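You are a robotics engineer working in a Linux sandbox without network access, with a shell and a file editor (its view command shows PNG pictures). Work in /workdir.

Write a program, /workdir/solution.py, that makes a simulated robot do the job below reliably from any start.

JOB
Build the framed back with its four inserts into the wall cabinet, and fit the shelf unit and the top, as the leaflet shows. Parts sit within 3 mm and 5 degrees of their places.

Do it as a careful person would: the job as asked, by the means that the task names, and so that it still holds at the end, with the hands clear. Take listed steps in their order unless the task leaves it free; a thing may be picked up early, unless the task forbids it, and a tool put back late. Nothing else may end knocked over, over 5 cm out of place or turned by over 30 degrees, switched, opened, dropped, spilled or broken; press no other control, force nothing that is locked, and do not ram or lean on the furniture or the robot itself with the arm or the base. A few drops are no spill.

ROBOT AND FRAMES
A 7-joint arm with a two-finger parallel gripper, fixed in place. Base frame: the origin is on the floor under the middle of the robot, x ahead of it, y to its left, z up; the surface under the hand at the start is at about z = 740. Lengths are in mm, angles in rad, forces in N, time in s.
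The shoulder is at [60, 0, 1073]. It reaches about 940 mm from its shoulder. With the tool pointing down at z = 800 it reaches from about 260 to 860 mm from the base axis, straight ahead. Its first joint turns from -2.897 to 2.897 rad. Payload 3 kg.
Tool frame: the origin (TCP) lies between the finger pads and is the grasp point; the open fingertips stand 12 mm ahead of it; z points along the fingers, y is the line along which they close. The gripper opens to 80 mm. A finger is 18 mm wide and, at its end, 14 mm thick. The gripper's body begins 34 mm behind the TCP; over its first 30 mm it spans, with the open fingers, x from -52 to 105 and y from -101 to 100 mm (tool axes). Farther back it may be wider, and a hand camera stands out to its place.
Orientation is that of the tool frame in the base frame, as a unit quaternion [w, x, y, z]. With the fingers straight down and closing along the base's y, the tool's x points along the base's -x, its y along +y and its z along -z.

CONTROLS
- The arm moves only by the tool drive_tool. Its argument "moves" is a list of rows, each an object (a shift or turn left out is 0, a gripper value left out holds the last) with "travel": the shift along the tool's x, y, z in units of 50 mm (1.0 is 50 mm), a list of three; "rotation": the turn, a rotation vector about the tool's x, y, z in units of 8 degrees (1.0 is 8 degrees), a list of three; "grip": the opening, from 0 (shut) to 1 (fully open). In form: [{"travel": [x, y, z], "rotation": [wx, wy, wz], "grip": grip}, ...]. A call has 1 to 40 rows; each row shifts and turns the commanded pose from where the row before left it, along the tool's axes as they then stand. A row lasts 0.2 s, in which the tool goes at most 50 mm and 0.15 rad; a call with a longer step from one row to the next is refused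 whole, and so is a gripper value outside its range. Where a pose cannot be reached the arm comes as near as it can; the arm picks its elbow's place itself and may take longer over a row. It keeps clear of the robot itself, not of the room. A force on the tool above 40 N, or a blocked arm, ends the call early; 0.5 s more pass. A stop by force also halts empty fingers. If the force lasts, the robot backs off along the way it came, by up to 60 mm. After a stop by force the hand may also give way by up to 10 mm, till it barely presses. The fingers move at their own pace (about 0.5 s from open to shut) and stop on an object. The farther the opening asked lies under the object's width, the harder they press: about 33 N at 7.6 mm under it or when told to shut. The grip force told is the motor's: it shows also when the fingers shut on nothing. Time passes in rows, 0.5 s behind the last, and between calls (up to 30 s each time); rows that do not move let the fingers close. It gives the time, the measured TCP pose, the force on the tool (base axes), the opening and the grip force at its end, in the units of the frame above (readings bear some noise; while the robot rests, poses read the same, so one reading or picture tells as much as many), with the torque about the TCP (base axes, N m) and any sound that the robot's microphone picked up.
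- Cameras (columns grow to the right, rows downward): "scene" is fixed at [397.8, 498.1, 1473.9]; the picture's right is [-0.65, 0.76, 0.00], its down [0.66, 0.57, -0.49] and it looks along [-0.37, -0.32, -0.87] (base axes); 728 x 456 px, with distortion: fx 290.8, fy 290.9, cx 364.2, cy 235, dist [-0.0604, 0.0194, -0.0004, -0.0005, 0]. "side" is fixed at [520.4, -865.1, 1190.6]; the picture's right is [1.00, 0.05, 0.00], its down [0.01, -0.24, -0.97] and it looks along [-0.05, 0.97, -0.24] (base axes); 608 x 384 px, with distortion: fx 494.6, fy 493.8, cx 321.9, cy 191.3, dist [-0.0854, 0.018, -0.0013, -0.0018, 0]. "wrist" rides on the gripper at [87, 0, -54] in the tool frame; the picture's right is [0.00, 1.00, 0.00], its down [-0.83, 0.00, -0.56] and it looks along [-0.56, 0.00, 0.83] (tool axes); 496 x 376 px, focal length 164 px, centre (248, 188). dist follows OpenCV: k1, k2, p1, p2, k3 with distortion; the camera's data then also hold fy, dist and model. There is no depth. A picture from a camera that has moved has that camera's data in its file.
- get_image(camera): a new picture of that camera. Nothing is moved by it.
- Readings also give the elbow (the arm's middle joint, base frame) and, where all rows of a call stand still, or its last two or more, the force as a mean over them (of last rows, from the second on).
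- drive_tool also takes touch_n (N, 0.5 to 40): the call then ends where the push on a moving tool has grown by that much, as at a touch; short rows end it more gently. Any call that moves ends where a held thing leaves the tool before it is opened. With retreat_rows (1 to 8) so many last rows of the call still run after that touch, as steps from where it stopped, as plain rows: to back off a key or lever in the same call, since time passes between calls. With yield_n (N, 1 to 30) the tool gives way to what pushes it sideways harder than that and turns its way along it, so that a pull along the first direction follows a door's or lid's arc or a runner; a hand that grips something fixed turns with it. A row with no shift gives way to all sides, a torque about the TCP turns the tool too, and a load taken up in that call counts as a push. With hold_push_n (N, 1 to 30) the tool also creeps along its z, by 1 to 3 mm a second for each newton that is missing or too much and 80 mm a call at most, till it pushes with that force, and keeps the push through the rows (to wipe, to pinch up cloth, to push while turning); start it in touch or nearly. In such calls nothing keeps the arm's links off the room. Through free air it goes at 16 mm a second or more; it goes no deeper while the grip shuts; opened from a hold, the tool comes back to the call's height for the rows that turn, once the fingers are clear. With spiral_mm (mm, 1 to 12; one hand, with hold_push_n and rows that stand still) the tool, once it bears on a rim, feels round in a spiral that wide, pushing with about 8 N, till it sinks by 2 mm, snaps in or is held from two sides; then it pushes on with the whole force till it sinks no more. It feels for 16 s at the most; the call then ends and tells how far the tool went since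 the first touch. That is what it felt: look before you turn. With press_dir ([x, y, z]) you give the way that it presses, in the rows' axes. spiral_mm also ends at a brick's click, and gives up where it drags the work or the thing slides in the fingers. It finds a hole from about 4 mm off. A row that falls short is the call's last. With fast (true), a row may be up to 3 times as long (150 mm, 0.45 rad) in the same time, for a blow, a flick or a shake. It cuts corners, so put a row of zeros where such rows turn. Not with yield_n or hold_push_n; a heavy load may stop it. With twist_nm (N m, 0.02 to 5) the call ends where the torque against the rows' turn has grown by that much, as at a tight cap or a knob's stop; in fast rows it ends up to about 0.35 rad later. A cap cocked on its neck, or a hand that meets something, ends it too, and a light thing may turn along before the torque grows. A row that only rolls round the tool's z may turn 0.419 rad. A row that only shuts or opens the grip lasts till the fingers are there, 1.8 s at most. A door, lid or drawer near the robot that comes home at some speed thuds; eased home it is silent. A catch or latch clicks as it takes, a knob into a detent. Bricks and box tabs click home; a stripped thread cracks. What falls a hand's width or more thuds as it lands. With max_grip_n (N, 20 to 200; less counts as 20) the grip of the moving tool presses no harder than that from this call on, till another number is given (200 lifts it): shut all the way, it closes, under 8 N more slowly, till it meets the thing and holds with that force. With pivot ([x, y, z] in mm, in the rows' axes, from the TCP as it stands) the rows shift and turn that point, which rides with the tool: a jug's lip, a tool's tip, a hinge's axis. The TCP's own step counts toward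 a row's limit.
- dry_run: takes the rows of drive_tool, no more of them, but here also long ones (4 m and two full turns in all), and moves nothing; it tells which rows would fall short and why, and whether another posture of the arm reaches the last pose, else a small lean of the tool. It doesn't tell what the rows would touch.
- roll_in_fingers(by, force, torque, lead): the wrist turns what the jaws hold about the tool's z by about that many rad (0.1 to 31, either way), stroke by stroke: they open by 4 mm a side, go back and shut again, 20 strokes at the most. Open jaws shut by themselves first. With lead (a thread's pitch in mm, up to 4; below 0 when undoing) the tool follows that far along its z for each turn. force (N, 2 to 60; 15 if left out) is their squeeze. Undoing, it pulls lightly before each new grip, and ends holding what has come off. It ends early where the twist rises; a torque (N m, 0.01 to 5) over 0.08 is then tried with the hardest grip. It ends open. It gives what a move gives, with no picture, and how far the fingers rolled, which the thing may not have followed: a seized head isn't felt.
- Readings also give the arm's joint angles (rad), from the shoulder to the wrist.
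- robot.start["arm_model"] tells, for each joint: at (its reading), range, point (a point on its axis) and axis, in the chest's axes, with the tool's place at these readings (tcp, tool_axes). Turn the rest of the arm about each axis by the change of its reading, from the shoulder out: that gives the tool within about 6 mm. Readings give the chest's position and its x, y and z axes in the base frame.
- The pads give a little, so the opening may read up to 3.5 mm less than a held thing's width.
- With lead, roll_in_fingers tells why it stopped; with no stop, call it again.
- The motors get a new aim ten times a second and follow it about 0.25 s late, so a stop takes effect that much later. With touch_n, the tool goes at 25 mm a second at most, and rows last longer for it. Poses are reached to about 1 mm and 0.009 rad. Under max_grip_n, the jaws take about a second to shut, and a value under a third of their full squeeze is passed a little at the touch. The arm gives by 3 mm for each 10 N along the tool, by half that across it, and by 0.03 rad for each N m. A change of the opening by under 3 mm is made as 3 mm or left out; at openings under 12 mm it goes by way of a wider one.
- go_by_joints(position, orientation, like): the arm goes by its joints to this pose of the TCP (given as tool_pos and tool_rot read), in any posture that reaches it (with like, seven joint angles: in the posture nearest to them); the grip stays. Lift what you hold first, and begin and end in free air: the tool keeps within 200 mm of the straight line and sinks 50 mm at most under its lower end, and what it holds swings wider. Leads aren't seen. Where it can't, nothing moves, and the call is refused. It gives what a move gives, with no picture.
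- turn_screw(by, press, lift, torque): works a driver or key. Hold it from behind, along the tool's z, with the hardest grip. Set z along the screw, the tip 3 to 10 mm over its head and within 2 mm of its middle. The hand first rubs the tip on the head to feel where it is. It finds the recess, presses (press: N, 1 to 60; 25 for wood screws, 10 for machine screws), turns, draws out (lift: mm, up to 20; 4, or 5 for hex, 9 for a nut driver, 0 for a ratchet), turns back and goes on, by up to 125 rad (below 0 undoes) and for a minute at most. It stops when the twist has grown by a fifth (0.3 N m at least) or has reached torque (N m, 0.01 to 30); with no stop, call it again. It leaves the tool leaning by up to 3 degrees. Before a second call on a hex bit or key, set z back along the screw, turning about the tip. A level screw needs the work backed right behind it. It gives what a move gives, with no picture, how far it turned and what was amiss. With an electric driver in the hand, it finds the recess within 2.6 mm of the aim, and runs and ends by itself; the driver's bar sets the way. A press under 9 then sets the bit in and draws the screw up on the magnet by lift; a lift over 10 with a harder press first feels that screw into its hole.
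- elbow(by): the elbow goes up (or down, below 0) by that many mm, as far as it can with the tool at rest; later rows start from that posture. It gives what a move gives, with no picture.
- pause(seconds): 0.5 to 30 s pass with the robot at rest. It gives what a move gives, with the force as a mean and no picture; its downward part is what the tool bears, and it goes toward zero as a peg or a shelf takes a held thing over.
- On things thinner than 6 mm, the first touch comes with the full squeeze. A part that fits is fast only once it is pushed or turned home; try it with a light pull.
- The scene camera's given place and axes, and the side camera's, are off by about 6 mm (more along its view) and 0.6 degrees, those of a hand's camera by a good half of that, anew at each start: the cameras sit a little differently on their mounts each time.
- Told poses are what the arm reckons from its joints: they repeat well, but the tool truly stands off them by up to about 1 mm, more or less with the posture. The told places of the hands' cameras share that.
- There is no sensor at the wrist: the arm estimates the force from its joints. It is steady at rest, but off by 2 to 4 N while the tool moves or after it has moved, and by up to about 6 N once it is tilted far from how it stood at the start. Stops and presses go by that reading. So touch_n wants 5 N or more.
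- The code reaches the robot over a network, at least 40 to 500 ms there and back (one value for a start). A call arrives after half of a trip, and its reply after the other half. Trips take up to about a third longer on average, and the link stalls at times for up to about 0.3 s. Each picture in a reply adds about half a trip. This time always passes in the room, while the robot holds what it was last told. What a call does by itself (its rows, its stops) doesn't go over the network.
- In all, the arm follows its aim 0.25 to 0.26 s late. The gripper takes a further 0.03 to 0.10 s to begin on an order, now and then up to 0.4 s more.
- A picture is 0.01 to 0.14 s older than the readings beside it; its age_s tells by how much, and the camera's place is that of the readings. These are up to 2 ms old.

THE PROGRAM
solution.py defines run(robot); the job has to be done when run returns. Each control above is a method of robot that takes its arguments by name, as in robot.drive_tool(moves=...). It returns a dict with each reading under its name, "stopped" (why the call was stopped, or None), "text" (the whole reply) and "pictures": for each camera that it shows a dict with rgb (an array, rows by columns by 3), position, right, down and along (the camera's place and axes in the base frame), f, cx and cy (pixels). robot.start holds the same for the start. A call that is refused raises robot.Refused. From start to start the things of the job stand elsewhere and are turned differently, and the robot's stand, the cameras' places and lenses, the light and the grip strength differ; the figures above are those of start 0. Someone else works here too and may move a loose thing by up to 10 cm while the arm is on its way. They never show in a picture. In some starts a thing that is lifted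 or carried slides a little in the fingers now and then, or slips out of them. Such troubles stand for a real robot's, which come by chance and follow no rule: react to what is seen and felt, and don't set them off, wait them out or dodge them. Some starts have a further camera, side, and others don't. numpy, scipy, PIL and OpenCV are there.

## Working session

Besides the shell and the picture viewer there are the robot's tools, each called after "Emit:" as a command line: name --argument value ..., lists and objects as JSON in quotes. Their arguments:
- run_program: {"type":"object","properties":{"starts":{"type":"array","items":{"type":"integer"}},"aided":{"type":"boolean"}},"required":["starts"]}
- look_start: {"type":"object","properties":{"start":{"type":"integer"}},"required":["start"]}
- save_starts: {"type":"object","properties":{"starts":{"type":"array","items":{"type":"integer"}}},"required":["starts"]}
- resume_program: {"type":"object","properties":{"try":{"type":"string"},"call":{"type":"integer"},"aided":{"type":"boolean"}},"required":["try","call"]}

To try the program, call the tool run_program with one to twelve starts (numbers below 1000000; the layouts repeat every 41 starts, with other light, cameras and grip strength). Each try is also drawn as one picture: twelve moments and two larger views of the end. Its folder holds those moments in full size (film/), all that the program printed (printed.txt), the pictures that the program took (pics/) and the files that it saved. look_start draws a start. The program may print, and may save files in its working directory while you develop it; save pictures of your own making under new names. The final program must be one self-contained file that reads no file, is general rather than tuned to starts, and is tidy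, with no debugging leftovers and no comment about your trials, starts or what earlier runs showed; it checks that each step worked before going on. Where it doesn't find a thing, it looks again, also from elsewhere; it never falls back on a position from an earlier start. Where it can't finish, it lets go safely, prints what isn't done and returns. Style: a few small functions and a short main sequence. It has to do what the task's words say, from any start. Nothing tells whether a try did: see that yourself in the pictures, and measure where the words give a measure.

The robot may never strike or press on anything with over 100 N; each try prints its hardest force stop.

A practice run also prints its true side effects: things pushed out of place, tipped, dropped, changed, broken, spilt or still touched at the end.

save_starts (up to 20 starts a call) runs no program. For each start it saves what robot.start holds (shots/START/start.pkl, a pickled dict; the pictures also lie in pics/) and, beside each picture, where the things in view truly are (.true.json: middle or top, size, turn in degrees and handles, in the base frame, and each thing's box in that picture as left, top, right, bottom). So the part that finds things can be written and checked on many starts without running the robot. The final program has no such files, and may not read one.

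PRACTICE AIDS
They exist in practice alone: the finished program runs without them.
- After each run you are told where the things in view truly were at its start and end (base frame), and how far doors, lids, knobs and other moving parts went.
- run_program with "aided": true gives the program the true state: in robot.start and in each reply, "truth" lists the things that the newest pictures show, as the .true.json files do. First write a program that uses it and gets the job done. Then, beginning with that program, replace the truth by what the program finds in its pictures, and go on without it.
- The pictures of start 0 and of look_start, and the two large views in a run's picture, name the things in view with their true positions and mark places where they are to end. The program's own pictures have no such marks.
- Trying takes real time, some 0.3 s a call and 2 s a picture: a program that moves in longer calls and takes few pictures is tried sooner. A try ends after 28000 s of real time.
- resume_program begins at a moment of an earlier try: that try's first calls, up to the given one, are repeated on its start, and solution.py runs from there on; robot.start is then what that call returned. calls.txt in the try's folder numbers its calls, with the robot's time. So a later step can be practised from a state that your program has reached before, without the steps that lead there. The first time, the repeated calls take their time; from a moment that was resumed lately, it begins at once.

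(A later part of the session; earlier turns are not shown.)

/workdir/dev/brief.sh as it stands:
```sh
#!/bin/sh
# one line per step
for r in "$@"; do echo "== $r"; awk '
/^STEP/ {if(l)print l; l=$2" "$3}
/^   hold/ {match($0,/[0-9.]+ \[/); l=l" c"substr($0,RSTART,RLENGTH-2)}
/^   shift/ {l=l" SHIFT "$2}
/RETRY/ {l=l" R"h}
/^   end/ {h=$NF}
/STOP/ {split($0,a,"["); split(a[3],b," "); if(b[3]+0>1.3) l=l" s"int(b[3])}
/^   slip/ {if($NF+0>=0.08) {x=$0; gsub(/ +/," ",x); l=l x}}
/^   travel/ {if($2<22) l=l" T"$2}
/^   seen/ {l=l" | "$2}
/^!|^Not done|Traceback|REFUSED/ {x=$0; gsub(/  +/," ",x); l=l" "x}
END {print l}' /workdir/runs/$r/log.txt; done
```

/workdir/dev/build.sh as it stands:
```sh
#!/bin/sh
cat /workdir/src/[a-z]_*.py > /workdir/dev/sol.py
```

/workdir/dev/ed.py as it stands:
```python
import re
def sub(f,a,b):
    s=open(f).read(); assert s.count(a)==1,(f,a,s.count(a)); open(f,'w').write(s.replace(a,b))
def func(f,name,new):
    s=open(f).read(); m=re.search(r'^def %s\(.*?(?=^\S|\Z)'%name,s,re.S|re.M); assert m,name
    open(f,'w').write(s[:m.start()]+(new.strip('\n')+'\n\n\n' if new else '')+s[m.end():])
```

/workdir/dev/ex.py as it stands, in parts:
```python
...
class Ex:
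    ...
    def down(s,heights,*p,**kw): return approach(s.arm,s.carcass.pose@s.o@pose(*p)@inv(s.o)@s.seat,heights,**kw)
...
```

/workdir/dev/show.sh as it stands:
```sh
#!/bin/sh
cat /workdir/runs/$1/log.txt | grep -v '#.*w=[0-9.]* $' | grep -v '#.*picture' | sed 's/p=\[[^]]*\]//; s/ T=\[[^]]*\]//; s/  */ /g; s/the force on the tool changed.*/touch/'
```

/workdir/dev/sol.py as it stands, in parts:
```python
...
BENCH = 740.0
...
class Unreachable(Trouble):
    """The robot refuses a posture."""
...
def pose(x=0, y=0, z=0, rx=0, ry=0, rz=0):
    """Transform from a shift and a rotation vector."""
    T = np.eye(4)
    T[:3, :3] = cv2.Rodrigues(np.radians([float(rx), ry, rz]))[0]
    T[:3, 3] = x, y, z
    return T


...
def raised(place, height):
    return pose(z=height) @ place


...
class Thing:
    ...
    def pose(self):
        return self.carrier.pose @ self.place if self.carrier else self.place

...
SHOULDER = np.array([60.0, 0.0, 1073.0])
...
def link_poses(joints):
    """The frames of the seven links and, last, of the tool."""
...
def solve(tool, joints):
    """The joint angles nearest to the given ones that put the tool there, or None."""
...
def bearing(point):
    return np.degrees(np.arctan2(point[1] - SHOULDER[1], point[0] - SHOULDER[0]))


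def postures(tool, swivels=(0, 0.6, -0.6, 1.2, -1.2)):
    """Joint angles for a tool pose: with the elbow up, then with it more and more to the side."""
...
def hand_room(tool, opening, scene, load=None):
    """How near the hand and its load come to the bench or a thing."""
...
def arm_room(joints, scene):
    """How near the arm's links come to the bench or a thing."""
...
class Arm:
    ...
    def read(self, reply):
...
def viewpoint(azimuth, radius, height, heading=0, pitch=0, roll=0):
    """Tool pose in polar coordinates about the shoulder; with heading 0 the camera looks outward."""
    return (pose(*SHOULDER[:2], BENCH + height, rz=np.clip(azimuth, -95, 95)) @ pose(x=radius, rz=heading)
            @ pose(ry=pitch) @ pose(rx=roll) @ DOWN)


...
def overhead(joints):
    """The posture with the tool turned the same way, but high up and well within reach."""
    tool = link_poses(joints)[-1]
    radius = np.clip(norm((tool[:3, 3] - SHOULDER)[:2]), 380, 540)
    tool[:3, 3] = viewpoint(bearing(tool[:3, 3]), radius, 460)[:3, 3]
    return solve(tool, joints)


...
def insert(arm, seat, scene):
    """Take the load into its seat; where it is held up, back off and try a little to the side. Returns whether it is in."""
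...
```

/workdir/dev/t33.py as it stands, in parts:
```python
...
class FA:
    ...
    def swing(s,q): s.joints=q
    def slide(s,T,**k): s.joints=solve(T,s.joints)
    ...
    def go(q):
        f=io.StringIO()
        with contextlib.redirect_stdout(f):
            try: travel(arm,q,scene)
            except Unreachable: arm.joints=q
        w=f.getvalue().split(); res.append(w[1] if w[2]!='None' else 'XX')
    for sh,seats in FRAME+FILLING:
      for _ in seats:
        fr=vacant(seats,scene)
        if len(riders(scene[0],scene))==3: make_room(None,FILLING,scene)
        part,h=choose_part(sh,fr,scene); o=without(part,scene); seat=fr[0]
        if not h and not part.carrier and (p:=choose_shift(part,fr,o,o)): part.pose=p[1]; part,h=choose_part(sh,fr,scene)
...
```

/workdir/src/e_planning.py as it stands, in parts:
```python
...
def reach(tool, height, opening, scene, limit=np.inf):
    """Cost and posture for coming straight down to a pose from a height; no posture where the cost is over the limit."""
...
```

```bash
cd /workdir; cat > /tmp/d.py <<'E'
import re
s=open('/workdir/dev/t33.py').read()
s=s.replace("except Unreachable: arm.joints=q","""except Unreachable:
                def room(*way):
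                    steps = [q for a, b in zip(way, way[1:]) for q in np.linspace(a, b, 12)]
                    return np.array([(arm_room(q, scene), hand_room(link_poses(q)[-1], arm.opening, scene, arm.load),link_poses(q)[-1][2,3]-740) for q in steps]).T.round()
                print(arm.joints,q,overhead(arm.joints),overhead(q),file=sys.stderr)
                if overhead(q) is not None and overhead(arm.joints) is not None: print(room(arm.joints,overhead(arm.joints),overhead(q),q),file=sys.stderr)
                arm.joints=q""")
open('/workdir/dev/t33b.py','w').write(s)
E
python /tmp/d.py; (python dev/t33b.py 21 25 26 > tmp/a.txt 2>&1 &) ; python dev/t33b.py 6 9 7; cat tmp/a.txt
```

```text
6 33 34 40 33 40 40 40 40 36 40 40 40 36 36 40 40 40 40 32 40 32 40 31 31 40 XX 21s
9 40 XX 40 27 40 40 40 40 40 40 40 33 31 31 40 40 40 40 40 40 40 40 40 40 40 40 13s
7 31 40 40 XX 40 40 40 40 33 40 40 32 40 31 40 32 40 40 37 40 31 37 33 33 40 40 21s
[ 1.61  1.11 -0.76  0.73  0.48  1.54  1.93] [ 0.69 -0.01 -0.05  1.9  -0.22  1.27  1.69] None [ 0.7  -0.07 -0.05  1.82 -0.21  1.4   1.67]
21 36 35 40 XX 40 30 40 40 35 40 35 40 36 36 40 38 40 40 35 40 33 40 31 31 40 35 18s
[ 2.19  0.56 -0.97  1.82  0.31  1.11  1.91] [ 0.36 -0.47  0.04  2.38 -0.2   1.19  1.43] None [ 0.37 -0.48  0.04  2.24 -0.19  1.34  1.4 ]
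25 31 34 40 XX 40 28 40 40 40 40 40 29 40 40 40 40 40 40 40 40 27 37 40 40 40 39 11s
[ 2.05  0.69 -0.92  1.61  0.37  1.19  1.85] [ 0.47 -0.36  0.02  2.29 -0.22  1.2   1.51] None [ 0.47 -0.38  0.03  2.15 -0.21  1.34  1.48]
26 31 31 40 XX 40 40 40 40 28 32 31 40 40 29 40 40 40 40 28 40 31 39 33 33 40 38 16s
17 35 30 40 19 40 30 40 37 39 40 40 34 40 27 40 40 40 39 27 40 26 40 33 33 40 40 10s[ 1.07  1.05 -0.42  1.14  0.89  0.85  1.89] [ 1.05  0.28 -0.14  1.71 -0.34  1.36 -0.99] None [ 1.08  0.05 -0.13  1.67 -0.36  1.63 -1.04]
[ 0.95 -0.03  0.    2.81  0.    0.36 -1.52] [ 0.84 -0.34 -0.    2.56 -0.    0.92  1.46] [ 0.95 -0.57  0.    2.29  0.    1.42 -1.52] [ 0.84 -0.45 -0.    2.2  -0.    1.39  1.46]
[[ 62.  65.  74.  92. 115. 142. 171. 203. 235. 268. 302. 336. 336. 337. 338. 339. 339. 340. 341. 342. 343. 345. 346. 347. 347. 332. 317. 302. 287. 272. 258. 244. 230.
  216. 203. 191.]
 [ 40.  39.  26.  16.   8.  29.  40.  40.  40.  40.  40.  40.  40.  40.  40.  40.  40.  40.  40.  40.  40.  40.  40.  40.  40.  40.  40.  40.  40.  40.  40.  40.  40.
   40.  40.  40.]
 [114. 139. 166. 195. 226. 258. 291. 325. 359. 393. 427. 460. 460. 460. 460. 460. 460. 461. 461. 460. 460. 460. 460. 460. 460. 444. 427. 411. 395. 378. 362. 346. 330.
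  315. 299. 284.]]
[ 1.86  0.9  -0.84  1.2   0.45  1.37  1.9 ] [ 0.67 -0.07 -0.04  1.98 -0.22  1.21  1.48] None [ 0.68 -0.1  -0.04  1.87 -0.22  1.34  1.46]
```

```bash
cd /workdir; cat > /tmp/p1.py <<'E'
import sys; sys.path.insert(0,'/workdir/dev')
from ed import *
P='/workdir/src/e_planning.py'
func(P,'overhead','''
def overhead(joints):
    """The posture with the tool turned about the same way, but high up and well within reach."""
    tool = link_poses(joints)[-1]
    radius = np.clip(norm((tool[:3, 3] - SHOULDER)[:2]), 380, 540)
    tool[:3, 3] = viewpoint(bearing(tool[:3, 3]), radius, 460)[:3, 3]
    return next((q for turn in (0, 25, -25, 50, -50) if (q := solve(tool @ pose(rz=turn), joints)) is not None), joints)


def room_along(arm, postures, scene):
    """How near arm, hand and load come to anything while they swing through some postures."""
    steps = [q for a, b in zip(postures, postures[1:]) for q in np.linspace(a, b, int(abs(b - a).max() / 0.06) + 1)]
    return min(min(arm_room(q, scene), hand_room(link_poses(q)[-1], arm.opening, scene, arm.load)) for q in steps)


def in_the_open(arm, joints, height, scene):
    """The posture raised straight up till it has room all round and is at least so high, as far as the arm reaches."""
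    while link_poses(joints)[-1][2, 3] < BENCH + height or room_along(arm, [joints] * 2, scene) < 30:
        if (higher := solve(raised(link_poses(joints)[-1], 20), joints)) is None:
            break
        joints = higher
    return joints
''')
func(P,'travel','''
def travel(arm, goal, scene):
    """Go to a posture: straight up out of a narrow place, by the joints through free air, and straight down."""
    room, route = 12, None
    for height in (0, 300):
        start, end = (in_the_open(arm, joints, height, scene) for joints in (arm.joints, goal))
        for stops in ([], [end], [start], [start, end]):
            way = [start, *map(overhead, stops), end]
            if room < 26 and (here := room_along(arm, way, scene)) > room:
                room, route = here, way
    print("   travel", round(room), route and len(route), route and [round((link_poses(a)[-1] - link_poses(b)[-1])[2, 3]) for a, b in ((route[0], arm.joints), (route[-1], goal))])
    if not route or (route[0] is not arm.joints and arm.slide(link_poses(route[0])[-1], step=20)):
        raise Unreachable("the arm finds no free way")
    for joints in route[1:]:
        arm.swing(joints)
    if route[-1] is not goal and arm.slide(link_poses(goal)[-1], step=20, touch_n=15):
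        raise Unreachable("the hand meets something on its way down")
''')
E
python /tmp/p1.py; dev/build.sh; (python dev/t33.py 0 1 3 6 7 8 9 10 15 > tmp/a.txt 2>&1 &) ; python dev/t33.py 20 21 22 23 25 26 29 38 39 17; cat tmp/a.txt
```

```text
20 40 37 40 37 40 40 40 40 33 38 38 39 34 34 40 37 40 40 32 40 40 29 35 35 40 40 12s
21 36 35 40 32 40 32 40 40 36 40 35 40 36 36 40 40 40 40 35 40 34 40 31 31 40 34 13s
22 40 40 40 32 40 40 40 40 28 40 33 40 35 37 40 29 40 40 40 40 40 26 35 35 40 36 12s
23 40 35 40 40 40 40 40 40 40 40 40 30 40 40 40 38 40 40 40 40 40 40 40 40 40 38 17s
25 31 34 40 27 40 29 40 40 40 26 40 29 40 40 40 40 40 40 40 40 27 37 40 40 40 39 9s
26 31 31 40 40 40 40 40 40 27 32 32 40 40 30 40 40 40 40 28 40 30 39 33 32 40 38 12s
29 40 40 40 31 40 40 40 40 36 33 34 40 40 40 26 31 40 40 40 40 40 40 40 40 40 35 9s
38 35 34 40 27 40 40 40 40 40 40 40 40 40 40 36 36 40 40 40 40 40 36 38 40 35 35 12s
39 36 30 40 27 40 40 40 40 37 30 36 40 30 30 36 36 40 40 26 40 32 38 40 32 40 34 20s
17 35 30 40 29 40 30 40 38 39 40 40 34 40 26 40 27 40 38 27 40 26 40 33 33 40 40 8s
0 32 34 40 27 40 40 40 40 40 40 40 38 33 33 40 39 40 40 40 39 40 39 40 40 40 40 10s
1 37 34 40 39 40 33 40 40 29 31 40 40 38 40 40 40 40 40 40 40 40 33 40 40 40 40 11s
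3 40 38 40 33 40 40 40 40 40 40 40 40 34 36 40 36 40 40 32 40 40 40 32 32 40 40 11s
6 33 34 40 33 40 40 40 40 36 40 40 40 36 36 40 40 40 40 32 40 31 40 31 31 40 30 15s
7 31 40 40 40 40 27 40 40 33 40 40 32 40 31 40 32 40 40 38 40 31 37 33 33 40 40 17s
8 27 35 40 26 40 28 40 40 30 35 32 33 36 36 40 28 40 40 40 40 40 38 40 40 40 40 16s
9 40 40 40 27 40 40 40 40 40 40 40 33 31 31 40 40 40 40 40 40 40 40 40 40 40 40 11s
10 32 32 40 40 40 28 40 40 40 40 30 26 40 40 40 40 40 40 40 40 27 27 40 40 40 40 14s
```

Emit:
run_program --starts '[43,46,50,59,86,112]'

```text
start 43: the program ran to its end; ended at 930 s after 568 calls; force stops 0; side effects: none; picture: runs/024_start43/film.png
truly, at the start (base frame, mm): 
truly, at the end (base frame, mm): wall cabinet carcass middle [536.0, 396.0, 847.0], turned -47.0 degrees; long rail middle [502.0, 365.0, 762.0], turned 133.0 degrees; long rail middle [502.0, 365.0, 936.0], turned 133.0 degrees; tenoned rail middle [502.0, 366.0, 849.0], turned 133.0 degrees; long stile middle [592.0, 268.0, 849.0], turned -48.0 degrees; short muntin middle [502.0, 366.0, 892.0], turned -47.0 degrees; long stile middle [412.0, 462.0, 849.0], turned 134.0 degrees; short muntin middle [502.0, 365.0, 806.0], turned -47.0 degrees; cherry insert middle [458.0, 413.0, 805.0], turned -47.0 degrees; cherry insert middle [547.0, 317.0, 805.0], turned 133.0 degrees; cherry insert middle [458.0, 413.0, 891.0], turned -47.0 degrees; cherry insert middle [546.0, 318.0, 891.0], turned 133.0 degrees; shelf unit middle [586.0, 352.0, 798.0], turned -47.0 degrees; cabinet top board middle [726.0, 511.0, 759.0], turned -62.0 degrees; split insert middle [919.0, 393.0, 742.0], turned -45.0 degrees
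Not done, as the carcass is not found. Still to fit: top.
! end
real 1094 s, waiting 969 s, 568 calls

start 46: the program ran to its end; ended at 322 s after 183 calls; force stops 0; side effects: none; picture: runs/024_start46/film.png
truly, at the start (base frame, mm): 
truly, at the end (base frame, mm): 
! found again stile [ 0.32  0.52  0.62  0.04  0.05 -0.39]
! found again stile [-0.12 -0.14  0.07 -0.03  0.06 -0.2 ]
! dropped stile at [ 83.53 651.42 918.75] home [ 83.77 651.97 828.25]
Not done, as the stile is not found. Still to fit: stile, muntin, insert, insert, middle rail, shelf unit, muntin, insert, insert, top rail, top.
! end
real 270 s, waiting 195 s, 183 calls

start 50: the program ran to its end; ended at 595 s after 342 calls; force stops 0; side effects: none; picture: runs/024_start50/film.png
truly, at the start (base frame, mm): 
truly, at the end (base frame, mm): 
! found again insert [-0.49 -0.11  0.79 -0.03 -0.01  0.02]
! found again insert [-0.35 -0.16  0.8  -0.02 -0.01  0.08]
! found again insert [-0.23 -0.12  0.81 -0.03 -0.01  0.07]
! found again insert [-0.48 -0.2   0.78 -0.01 -0.01  0.08]
! found again insert [-0.38 -0.28  0.78 -0.04 -0.01 -0.  ]
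! found again insert [-0.31 -0.19  0.69 -0.04 -0.    0.11]
Not done, as the insert cannot be picked up. Still to fit: insert, middle rail, shelf unit, muntin, insert, insert, top rail, top.
! end
real 548 s, waiting 461 s, 342 calls

start 59: the program ran to its end; ended at 993 s after 633 calls; force stops 0; side effects: none; picture: runs/024_start59/film.png
truly, at the start (base frame, mm): 
truly, at the end (base frame, mm): wall cabinet carcass middle [394.0, 358.0, 847.0], turned 142.0 degrees; long rail middle [423.0, 394.0, 762.0], turned -38.0 degrees; long rail middle [424.0, 395.0, 936.0], turned 142.0 degrees; tenoned rail middle [423.0, 394.0, 849.0], turned -38.0 degrees; long stile middle [319.0, 476.0, 849.0], turned 142.0 degrees; short muntin middle [424.0, 395.0, 892.0], turned 141.0 degrees; long stile middle [527.0, 313.0, 849.0], turned -38.0 degrees; short muntin middle [423.0, 394.0, 806.0], turned 141.0 degrees; cherry insert middle [474.0, 354.0, 805.0], turned 142.0 degrees; cherry insert middle [372.0, 435.0, 805.0], turned -38.0 degrees; cherry insert middle [474.0, 354.0, 891.0], turned 142.0 degrees; cherry insert middle [373.0, 435.0, 891.0], turned -38.0 degrees; shelf unit middle [338.0, 395.0, 798.0], turned 142.0 degrees; cabinet top board middle [624.0, 581.0, 759.0], turned 95.0 degrees; split insert middle [778.0, 393.0, 742.0], turned -45.0 degrees
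! put back
Not done, as the carcass is not found. Still to fit: top.
! end
real 1208 s, waiting 1091 s, 633 calls

start 86: the program ran to its end; ended at 148 s after 82 calls; force stops 1, the hardest at 49 N; side effects: none; picture: runs/024_start86/film.png
truly, at the start (base frame, mm): 
truly, at the end (base frame, mm): 
! found again bottom rail [-0.06  0.19 -0.74 -0.01 -0.01 -0.06]
! found again bottom rail [-5.13 -0.1  -0.54  0.01 -0.01  0.04]
Not done, as the arm was stopped: the force on the tool passed its limit at 49 N (the readings are from after the stop); the commanded pose is now the measured one. Still to fit: bottom rail, stile, stile, muntin, insert, insert, middle rail, shelf unit, muntin, insert, insert, top rail, top.
! end
real 129 s, waiting 73 s, 82 calls

start 112: the program ran to its end; ended at 913 s after 517 calls; force stops 0; side effects: none; picture: runs/024_start112/film.png
truly, at the start (base frame, mm): wall cabinet carcass middle [517.0, 371.0, 847.0], turned 138.0 degrees; long rail middle [401.0, 522.0, 755.0], turned 44.0 degrees; long rail middle [321.0, 576.0, 755.0], turned 48.0 degrees; tenoned rail middle [374.0, 565.0, 754.0], turned 43.0 degrees; long stile middle [260.0, 617.0, 828.0], turned 135.0 degrees; short muntin middle [184.0, 540.0, 785.0], turned -45.0 degrees; long stile middle [298.0, 655.0, 828.0], turned -45.0 degrees; short muntin middle [222.0, 578.0, 785.0], turned -45.0 degrees; cherry insert middle [730.0, 204.0, 777.0], turned -45.0 degrees; cherry insert middle [694.0, 168.0, 777.0], turned -45.0 degrees; cherry insert middle [659.0, 133.0, 777.0], turned -45.0 degrees; cherry insert middle [624.0, 98.0, 777.0], turned -45.0 degrees; shelf unit middle [816.0, 250.0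, 788.0], turned -139.0 degrees; cabinet top board middle [653.0, 471.0, 759.0], turned -41.0 degrees; cotton rag middle [-251.0, 576.0, 883.0], its own corners [[-248.0, 397.0, 881.0], [-78.0, 569.0, 882.0], [-255.0, 753.0, 881.0], [-430.0, 580.0, 882.0]], 96% lying open
truly, at the end (base frame, mm): wall cabinet carcass middle [517.0, 372.0, 847.0], turned 138.0 degrees; long rail middle [548.0, 406.0, 762.0], turned 138.0 degrees; long rail middle [321.0, 576.0, 755.0], turned 48.0 degrees; tenoned rail middle [547.0, 406.0, 849.0], turned 138.0 degrees; long stile middle [450.0, 495.0, 849.0], turned 138.0 degrees; short muntin middle [184.0, 540.0, 785.0], turned -45.0 degrees; long stile middle [646.0, 317.0, 849.0], turned -42.0 degrees; short muntin middle [548.0, 406.0, 806.0], turned 138.0 degrees; cherry insert middle [730.0, 204.0, 777.0], turned -45.0 degrees; cherry insert middle [596.0, 362.0, 805.0], turned 138.0 degrees; cherry insert middle [500.0, 450.0, 805.0], turned -42.0 degrees; cherry insert middle [624.0, 98.0, 777.0], turned -45.0 degrees; shelf unit middle [814.0, 252.0, 788.0], turned -139.0 degrees; cabinet top board middle [589.0, 499.0, 759.0], turned -40.0 degrees; scrap tray middle [776.0, 48.0, 751.0], turned -45.0 degrees
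! found again top [-66.78 -20.94   0.22   0.07   0.08   0.6 ]
! found again shelf unit [ 0.17 -0.27  0.21 -0.05  0.12 -0.04]
! found again shelf unit [ 2.31 -0.35  0.81 -0.04  0.07  0.1 ]
! found again shelf unit [-0.18 -0.29  0.08 -0.05  0.09  0.09]
! found again shelf unit [ 0.63 -0.08  0.15 -0.04  0.06  0.01]
! found again shelf unit [ 0.62 -0.26  0.61 -0.04  0.1  -0.13]
! found again shelf unit [-0.35 -0.21  0.07 -0.05  0.13  0.14]
Not done, as the shelf unit cannot be picked up. Still to fit: shelf unit, muntin, insert, insert, top rail, top.
! end
real 945 s, waiting 824 s, 517 calls
```

```bash
cd /workdir; dev/brief.sh 024_start43 024_start46 024_start50 024_start59 024_start86 024_start112; dev/show.sh 024_start43 | awk '/^STEP 12/,0' | grep -v '^ *carcass' | head -30; dev/show.sh 024_start59 | awk '/^STEP 12/,0' | grep -v '^ *carcass'| head -30
```

```text
== 024_start43
0 bottom c2.8 | 0.91
1 stile c4.1 | 0.45
2 stile c3.1 | 0.48 SHIFT middle
3 muntin c2.5 | 0.78
4 insert c10.0 | 0.55
5 insert c3.7 | 0.62
6 middle c5.6 s80 R80.5 | 0.93
7 shelf c4.5 | 0.83
8 muntin c0.0 | 0.70
9 insert c1.3 | 0.57
10 insert c0.0 | 0.61
11 top c3.7 | 0.81
12 top c1.1 Not done, as the carcass is not found. Still to fit: top. ! end
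== 024_start46
0 bottom SHIFT bottom c7.9 | 0.83
1 stile c8.6 ! found again stile [ 0.32 0.52 0.62 0.04 0.05 -0.39] c8.7 ! found again stile [-0.12 -0.14 0.07 -0.03 0.06 -0.2 ] c8.6 | 0.60
2 stile c3.1 ! dropped stile at [ 83.53 651.42 918.75] home [ 83.77 651.97 828.25] Not done, as the stile is not found. Still to fit: stile, muntin, insert, insert, middle rail, shelf unit, muntin, insert, insert, top rail, top. ! end
== 024_start50
0 bottom c2.9 | 0.84
1 stile c5.9 | 0.32 | 0.45
2 stile c3.1 | 0.33 | 0.66
3 muntin c2.5 | 0.56
4 insert c3.5 | 0.34
5 insert c1.9 ! found again insert [-0.49 -0.11 0.79 -0.03 -0.01 0.02] c1.5 ! found again insert [-0.35 -0.16 0.8 -0.02 -0.01 0.08] c1.6 ! found again insert [-0.23 -0.12 0.81 -0.03 -0.01 0.07] c1.5 ! found again insert [-0.48 -0.2 0.78 -0.01 -0.01 0.08] c1.6 ! found again insert [-0.38 -0.28 0.78 -0.04 -0.01 -0. ] c1.5 ! found again insert [-0.31 -0.19 0.69 -0.04 -0. 0.11] Not done, as the insert cannot be picked up. Still to fit: insert, middle rail, shelf unit, muntin, insert, insert, top rail, top. ! end
== 024_start59
0 bottom c5.6 | 0.91
1 stile c5.4 | 0.60
2 stile c3.1 | 0.76
3 muntin c2.5 | 0.69
4 insert c3.4 | 0.71
5 insert c5.7 | 0.66
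6 middle c2.8 R80.3 s79 R79.9 s79 R79.8 s79 R79.9 R81.5 s78 R79.5 R86.3 s83 R85.2 ! put back c2.8 | 0.95
7 shelf c0.0 | 0.89
8 muntin c0.0 | 0.76
9 insert c1.3 | 0.70
10 insert c0.0 | 0.72
11 top c4.0 | 0.89
12 top c5.5 Not done, as the carcass is not found. Still to fit: top. ! end
== 024_start86
0 bottom SHIFT bottom ! found again bottom rail [-0.06 0.19 -0.74 -0.01 -0.01 -0.06] SHIFT bottom ! found again bottom rail [-5.13 -0.1 -0.54 0.01 -0.01 0.04] SHIFT bottom SHIFT bottom Not done, as the arm was stopped: the force on the tool passed its limit at 49 N (the readings are from after the stop); the commanded pose is now the measured one. Still to fit: bottom rail, stile, stile, muntin, insert, insert, middle rail, shelf unit, muntin, insert, insert, top rail, top. ! end
== 024_start112
0 bottom SHIFT bottom c7.3 | 0.90
1 stile c4.1 | 0.57
2 stile c3.1 | 0.70 SHIFT top ! found again top [-66.78 -20.94 0.22 0.07 0.08 0.6 ]
3 muntin c2.5 | 0.63
4 insert c3.3 | 0.56
5 insert c0.5 R149.4 | 0.71
6 middle c8.3 s80 R81.1 R78.0 s80 R81.5 s80 R81.0 R78.0 s80 R81.8 R81.0 | 0.94
7 shelf c13.9 ! found again shelf unit [ 0.17 -0.27 0.21 -0.05 0.12 -0.04] c13.8 ! found again shelf unit [ 2.31 -0.35 0.81 -0.04 0.07 0.1 ] c13.3 ! found again shelf unit [-0.18 -0.29 0.08 -0.05 0.09 0.09] c13.3 ! found again shelf unit [ 0.63 -0.08 0.15 -0.04 0.06 0.01] c13.3 ! found again shelf unit [ 0.62 -0.26 0.61 -0.04 0.1 -0.13] c13.5 ! found again shelf unit [-0.35 -0.21 0.07 -0.05 0.13 0.14] Not done, as the shelf unit cannot be picked up. Still to fit: shelf unit, muntin, insert, insert, top rail, top. ! end
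STEP 12 top
 hold top 1.1 [ -0. -46. -28. 0. 0. 0.] [0. 0. 0. 0. 0. 0.]
 travel 40 2 [0, 0]
 watch [('carcass', 0.95), ('top', 0.93)]
 far fit 0.93 [-0.42 0.3 -0.01 -0.15 -0.14 -0.1 ]
 near fit 0.89 [ 0.02 0.12 -0.15 -0.09 -0.03 -0.04]
 gripped 12.0 [-0.48 -0.23 -0.32 -0.01 0.17 0.09]
 travel 40 3 [0, 0]
 fit top 0.93 [ 0. 0.04 0.52 -0.23 0.1 -0.21] 0.93 [ 0. 0.02 0.55 -0.24 0.09 -0.22]
 fit carcass 0.00 [ 0. 0. -0. -0. 0. 0.] 0.00 [ 0. 0. -0. -0. 0. 0.]
 travel 40 2 [0, 0]
 travel 40 2 [0, 0]
 travel 40 2 [0, 0]
 travel 40 2 [0, 0]
 travel 40 2 [0, 0]
 travel 40 2 [0, 0]
 travel 38 3 [0, 0]
Not done, as the carcass is not found. Still to fit: top.
== state 568
! end
real 1094 s, waiting 969 s, 568 calls
STEP 12 top
 hold top 5.5 [ 25. -46. -32. 37.42 0. -176.07] [0. 0. 0. 0. 0. 0.]
 travel 40 2 [0, 0]
 watch [('top', 0.96)]
 far fit 0.96 [ 0.1 0.28 0.26 0.07 -0.07 -0.02]
 near fit 0.97 [ 0.15 -0.15 -0.36 0.14 -0.02 -0. ]
 gripped 12.0 [ 0.64 -0.43 -0.07 0.05 0.01 0.07]
 travel 36 2 [80, 0]
 fit top 0.91 [-0. -0.27 -0.01 -0.02 0.07 -0.15] 0.91 [-0. -0.26 -0.02 -0.02 0.07 -0.16]
 fit carcass 0.00 [ 0. -0. -0. -0. 0. 0.] 0.00 [ 0. -0. -0. -0. 0. 0.]
 travel 40 2 [0, 40]
 travel 40 2 [40, 0]
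 travel 40 2 [0, 40]
 travel 40 2 [40, 0]
 travel 40 2 [0, 0]
 travel 40 2 [0, 0]
 travel 36 3 [0, 80]
Not done, as the carcass is not found. Still to fit: top.
== state 633
! end
real 1208 s, waiting 1091 s, 633 calls
```

```bash
cd /workdir; dev/show.sh 024_start46 | awk '/^STEP 2/,0' | grep -v '^ *stile [0-9]' | head -50; dev/show.sh 024_start50 | awk '/^STEP 5/,0' | head -24;  awk '/^STEP 0/,0' runs/024_start86/log.txt | grep -v picture | cut -c1-220; dev/show.sh 024_start112 | awk '/^STEP 7/,0' | head -50
```

```text
STEP 2 stile
 hold stile 3.1 [ 12. 0. -143. 0. -12. 0.] [0. 0. 0. 0. 0. 0.]
 travel 40 2 [0, 0]
 watch [('middle rail', 0.77), ('top rail', 0.91)]
 far fit 0.78 [-0.22 -0.24 -0.01 -0. 0.01 -0.33]
 near fit 0.69 [-0.02 -0.01 -0.04 0.02 -0. 0. ]
 gripped 12.0 [ 0.18 0.23 0.23 -0.11 0.17 0.01]
 #163 drive t=287.8 F=[1.0, 1.0, 3.3] w=0.0 stopped in row 2: the held thing left the tool; the commande
! dropped stile at [ 83.53 651.42 918.75] home [ 83.77 651.97 828.25]
 travel 40 2 [0, 0]
 travel 40 2 [0, 0]
 travel 40 2 [0, 0]
 travel 40 2 [0, 0]
 travel 40 2 [0, 0]
 travel 40 2 [0, 0]
Not done, as the stile is not found. Still to fit: stile, muntin, insert, insert, middle rail, shelf unit, muntin, insert, insert, top rail, top.
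== state 183
! end
real 270 s, waiting 195 s, 183 calls
STEP 5 insert
 hold insert 1.9 [ 15. 0. -46. 0. 0. 0.] [0. 0. 0. 0. 0. 0.]
 travel 40 3 [0, 0]
 watch [('top', 0.63), ('shelf unit', 0.73)]
 far fit 0.72 [-0.67 -0.25 0.11 -0.05 0.03 -0.14]
 near fit 0.45 [ 0.41 0.02 -0.15 -0.02 0.02 0.05]
 travel 40 3 [0, 0]
 travel 40 2 [0, 0]
 travel 40 2 [0, 0]
! found again insert [-0.49 -0.11 0.79 -0.03 -0.01 0.02]
 hold insert 1.5 [ 15. 0. -46. 0. 0. 0.] [0. 0. 0. 0. 0. 0.]
 travel 40 2 [0, 0]
 watch [('top', 0.63), ('shelf unit', 0.74)]
 far fit 0.71 [-0.03 -0.05 -0.51 0.01 0.05 -0.07]
 near fit 0.46 [ 0.48 0.14 -0.46 -0.02 0.02 0.02]
 travel 40 3 [0, 0]
 travel 40 2 [0, 0]
 travel 40 2 [0, 0]
! found again insert [-0.35 -0.16 0.8 -0.02 -0.01 0.08]
 hold insert 1.6 [ 15. 0. -46. 0. 0. 0.] [0. 0. 0. 0. 0. 0.]
 travel 40 2 [0, 0]
 watch [('top', 0.63), ('shelf unit', 0.74)]
 far fit 0.70 [-0.03 0.12 -0.32 0.01 0.03 -0.05]
 near fit 0.44 [ 0.3 0.27 -0.34 -0.01 -0. -0.03]
STEP 0 bottom rail
   shift bottom rail 4.6 [ 136.      0.    -25.     37.42    0.   -176.07] [0. 0. 0. 0. 0. 0.] [ 0. 35.  0.  0.  0.  0.] 0.5
  #29 drive t=57.4 p=[590.5, 357.8, 1140.2] F=[0.5, 1.6, 0.1] T=[-0.26, 0.0, -0.3] w=17.1 
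   travel 40 3 [0, 0]
  #30 go_by t=60.9 p=[12.6, 537.5, 1199.8] F=[1.2, 0.2, 0.8] T=[-0.16, 0.14, -0.04] w=17.1 
  #31 go_by t=63.1 p=[0.1, 673.8, 856.2] F=[-4.1, 0.5, 0.5] T=[-0.2, -0.41, -0.1] w=17.1 
   watch [('bottom rail', 0.94), ('middle rail', 0.9), ('top rail', 0.86)]
   far fit 0.94 [ 0.47 -0.01  0.17  0.    0.   -0.03]
  #34 drive t=67.4 p=[-0.1, 673.4, 806.7] F=[-2.1, -1.1, 0.6] T=[-0.09, -0.24, -0.11] w=17.1 
   near fit 0.97 [-0.15 -0.18  0.54  0.    0.03  0.02]
  #37 drive t=71.0 p=[0.8, 674.3, 791.4] F=[4.4, -1.5, 1.6] T=[-0.09, 0.55, 0.15] w=17.1 stopped in row 6: the force on the tool changed by as much a
  #38 drive t=72.0 p=[0.3, 673.1, 855.6] F=[-0.3, 1.3, 0.7] T=[-0.25, -0.06, -0.15] w=17.1 
   travel 40 2 [0, 0]
  #39 go_by t=77.3 p=[79.2, 660.1, 1060.5] F=[-0.3, 0.5, 0.0] T=[0.0, 0.09, -0.11] w=17.1 
   travel 40 2 [0, 0]
  #42 go_by t=81.3 p=[79.6, 659.9, 1060.1] F=[-0.4, -2.6, 0.8] T=[0.24, -0.08, -0.12] w=17.1 
   travel 40 2 [0, 0]
  #45 go_by t=85.3 p=[79.2, 659.6, 1059.9] F=[0.8, -1.1, 0.8] T=[0.1, 0.1, -0.07] w=17.1 
! found again bottom rail [-0.06  0.19 -0.74 -0.01 -0.01 -0.06]
   shift bottom rail 4.7 [ 136.      0.    -25.     37.42    0.   -176.07] [0. 0. 0. 0. 0. 0.] [ 0. 35.  0. -0. -0.  0.] 0.5
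  #48 drive t=91.3 p=[79.3, 659.6, 1060.1] F=[1.2, -1.1, 0.6] T=[0.07, 0.12, -0.06] w=17.1 
   travel 40 2 [0, 0]
  #49 go_by t=93.2 p=[-0.1, 673.9, 856.9] F=[1.6, -0.7, -0.4] T=[0.06, 0.05, -0.01] w=17.1 
   watch [('bottom rail', 0.95), ('middle rail', 0.89), ('top rail', 0.84)]
   far fit 0.95 [ 4.91  0.01  0.1   0.    0.   -0.04]
  #52 drive t=97.6 p=[2.9, 678.2, 806.5] F=[-1.1, -0.2, 1.0] T=[-0.14, -0.11, -0.02] w=17.1 
   near fit 0.97 [ 0.37 -0.07  0.55  0.    0.02  0.04]
  #55 drive t=101.6 p=[5.0, 678.8, 775.1] F=[3.9, 0.2, 0.4] T=[-0.2, 0.33, -0.03] w=17.1 stopped in row 7: the force on the tool changed by as much a
  #56 drive t=103.0 p=[-0.2, 674.0, 856.5] F=[0.2, 0.3, -1.0] T=[-0.16, -0.06, -0.07] w=17.1 
   travel 40 2 [0, 0]
  #57 go_by t=108.2 p=[82.2, 659.2, 1060.3] F=[-1.3, 1.4, 0.0] T=[-0.16, 0.01, -0.1] w=17.1 
   travel 40 2 [0, 0]
  #60 go_by t=112.2 p=[81.9, 659.4, 1059.9] F=[-0.7, -1.4, -0.6] T=[0.1, -0.08, -0.05] w=17.1 
   travel 40 2 [0, 0]
  #63 go_by t=116.3 p=[82.0, 659.3, 1059.8] F=[0.6, -1.0, -1.2] T=[0.15, 0.09, -0.07] w=17.1 
! found again bottom rail [-5.13 -0.1  -0.54  0.01 -0.01  0.04]
   shift bottom rail 4.7 [136.   0. -25.   0. -24.   0.] [0. 0. 0. 0. 0. 0.] [-0. 35. -0. -0. -0.  0.] 0.5
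  #66 drive t=122.5 p=[81.8, 659.5, 1059.8] F=[0.5, -1.6, -1.1] T=[0.18, 0.09, -0.08] w=17.1 
   travel 40 2 [0, 0]
  #67 go_by t=126.6 p=[-0.3, 674.4, 856.7] F=[-2.7, -1.0, 1.5] T=[-0.1, -0.29, -0.1] w=17.1 
   watch [('bottom rail', 0.94), ('middle rail', 0.65), ('top rail', 0.9)]
   far fit 0.94 [-0.83 -0.26  0.34  0.02 -0.01 -0.11]
  #70 drive t=131.0 p=[-0.1, 673.5, 807.0] F=[-0.4, -1.9, 1.5] T=[0.0, -0.11, 0.03] w=17.1 
   near fit 0.91 [ 0.2   0.05  0.01  0.01 -0.09  0.05]
  #73 drive t=135.0 p=[0.9, 674.2, 769.5] F=[3.3, -1.0, 6.3] T=[-0.25, 0.78, 0.1] w=17.1 
  #74 drive t=136.1 p=[0.8, 674.2, 769.1] F=[3.5, 1.4, 5.7] T=[-0.55, 0.86, -0.03] w=11.9 
   gripped 11.9 [-2.04 -0.3  -1.65 -0.93  1.34  0.25]
  #75 drive t=137.0 p=[0.7, 674.1, 769.0] F=[4.8, 1.1, 10.1] T=[-0.33, 0.29, -0.09] w=11.9 
  #76 drive t=138.2 p=[-1.6, 676.9, 769.0] F=[-1.7, -0.2, 1.4] T=[-0.05, -0.05, -0.06] w=11.9 stopped in row 2: the force on the tool changed by as much a
  #77 drive t=139.3 p=[-0.2, 676.1, 768.9] F=[1.0, 1.5, 0.2] T=[-0.22, 0.04, -0.14] w=16.7 
  #78 drive t=140.9 p=[3.1, 676.7, 800.3] F=[-1.5, -0.4, -0.2] T=[-0.12, -0.25, -0.22] w=16.7 
  #79 drive t=142.0 p=[4.3, 676.1, 849.5] F=[0.3, -1.1, -0.3] T=[0.04, -0.06, -0.16] w=16.7 
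   shift bottom rail 5.1 [ 136.      0.    -25.     37.42    0.   -176.07] [0. 0. 0. 0. 0. 0.] [ 0. 35.  0. -0. -0. -0.] 0.5
  #80 drive t=144.3 p=[4.3, 676.5, 849.5] F=[0.3, -1.3, 0.0] T=[0.02, -0.1, -0.14] w=16.7 
   travel 40 2 [0, 0]
  #81 go_by t=146.9 p=[12.7, 686.8, 859.5] F=[-0.2, -0.7, -0.7] T=[0.06, -0.13, -0.08] w=16.7 the force on the tool passed its limit at 49 N (the readings
  #82 drive t=148.4 p=[11.6, 686.2, 919.6] F=[-1.3, 0.9, -0.8] T=[-0.12, -0.24, -0.2] w=16.7 
Not done, as the arm was stopped: the force on the tool passed its limit at 49 N (the readings are from after the stop); the commanded pose is now the measured one. Still to fit: bottom rail, stile, stile, muntin, insert
== state 82
! end
real 129 s, waiting 73 s, 82 calls
STEP 7 shelf unit
 hold shelf unit 13.9 [ 67. -18. -92. -0. 0. -90.] [ 0. 0. 0. -18. 0. 0.]
 travel 40 2 [0, 0]
 watch [('shelf unit', 0.93)]
 far fit 0.93 [-0.03 -0.25 0.73 -0.01 -0.14 0.21]
 near fit 0.91 [ 0.01 -0.04 -0.08 -0.02 -0.05 -0.01]
 gripped 13.0 [ 0.2 0.09 -2.48 0.89 -0.02 0.22]
 travel 40 2 [0, 0]
 travel 40 2 [0, 0]
 travel 40 2 [0, 0]
! found again shelf unit [ 0.17 -0.27 0.21 -0.05 0.12 -0.04]
 hold shelf unit 13.8 [ 67. -18. -92. 0. 0. 90.] [ 0. 0. 0. 18. 0. 0.]
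 travel 40 2 [0, 0]
 watch [('carcass', 0.76), ('shelf unit', 0.91)]
 far fit 0.91 [-0.4 -0.02 -0.7 0.06 -0.04 -0.02]
 near fit 0.88 [ 0.21 0.06 -0.15 -0. -0.06 0.02]
 gripped 13.5 [-0.18 0.38 -2.23 -0.65 -0.01 0.08]
 travel 40 2 [0, 0]
 travel 40 2 [0, 0]
 travel 40 2 [0, 0]
! found again shelf unit [ 2.31 -0.35 0.81 -0.04 0.07 0.1 ]
 hold shelf unit 13.3 [ 67. -18. -92. -0. 0. -90.] [ 0. 0. 0. -18. 0. 0.]
 travel 40 2 [0, 0]
 watch [('shelf unit', 0.92)]
 far fit 0.92 [-0.52 -0.13 -0.12 0. -0.05 -0.01]
 near fit 0.91 [-0.07 -0.05 0.07 0.01 -0.02 -0. ]
 gripped 13.0 [-0.28 0.38 -2.86 0.8 0.06 -0.1 ]
 travel 40 2 [0, 0]
 travel 40 2 [0, 0]
 travel 40 2 [0, 0]
! found again shelf unit [-0.18 -0.29 0.08 -0.05 0.09 0.09]
 hold shelf unit 13.3 [ 67. -18. -92. -0. 0. -90.] [ 0. 0. 0. -18. 0. 0.]
 travel 40 2 [0, 0]
 watch [('shelf unit', 0.92)]
 far fit 0.92 [-0.8 -0.21 0.09 0.02 -0.04 -0.04]
 near fit 0.90 [-0.06 -0.01 -0.17 -0.01 -0.03 -0. ]
 gripped 13.2 [ 0.04 -0.43 -1.72 0.87 0.09 0.05]
 travel 40 2 [0, 0]
 travel 40 2 [0, 0]
 travel 40 2 [0, 0]
! found again shelf unit [ 0.63 -0.08 0.15 -0.04 0.06 0.01]
 hold shelf unit 13.3 [ 67. -18. -92. 0. 0. 90.] [ 0. 0. 0. 18. 0. 0.]
 travel 40 2 [0, 0]
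 watch [('carcass', 0.79), ('shelf unit', 0.91)]
 far fit 0.91 [-0.35 0.14 -0.59 0.08 0.01 0.01]
 near fit 0.88 [-0.18 -0.02 -0.26 0.03 0.02 -0.01]
 gripped 13.2 [ 0.2 -0.04 -2.75 -0.85 -0.18 0.24]
 travel 40 2 [0, 0]
 travel 40 2 [0, 0]
 travel 40 2 [0, 0]
```

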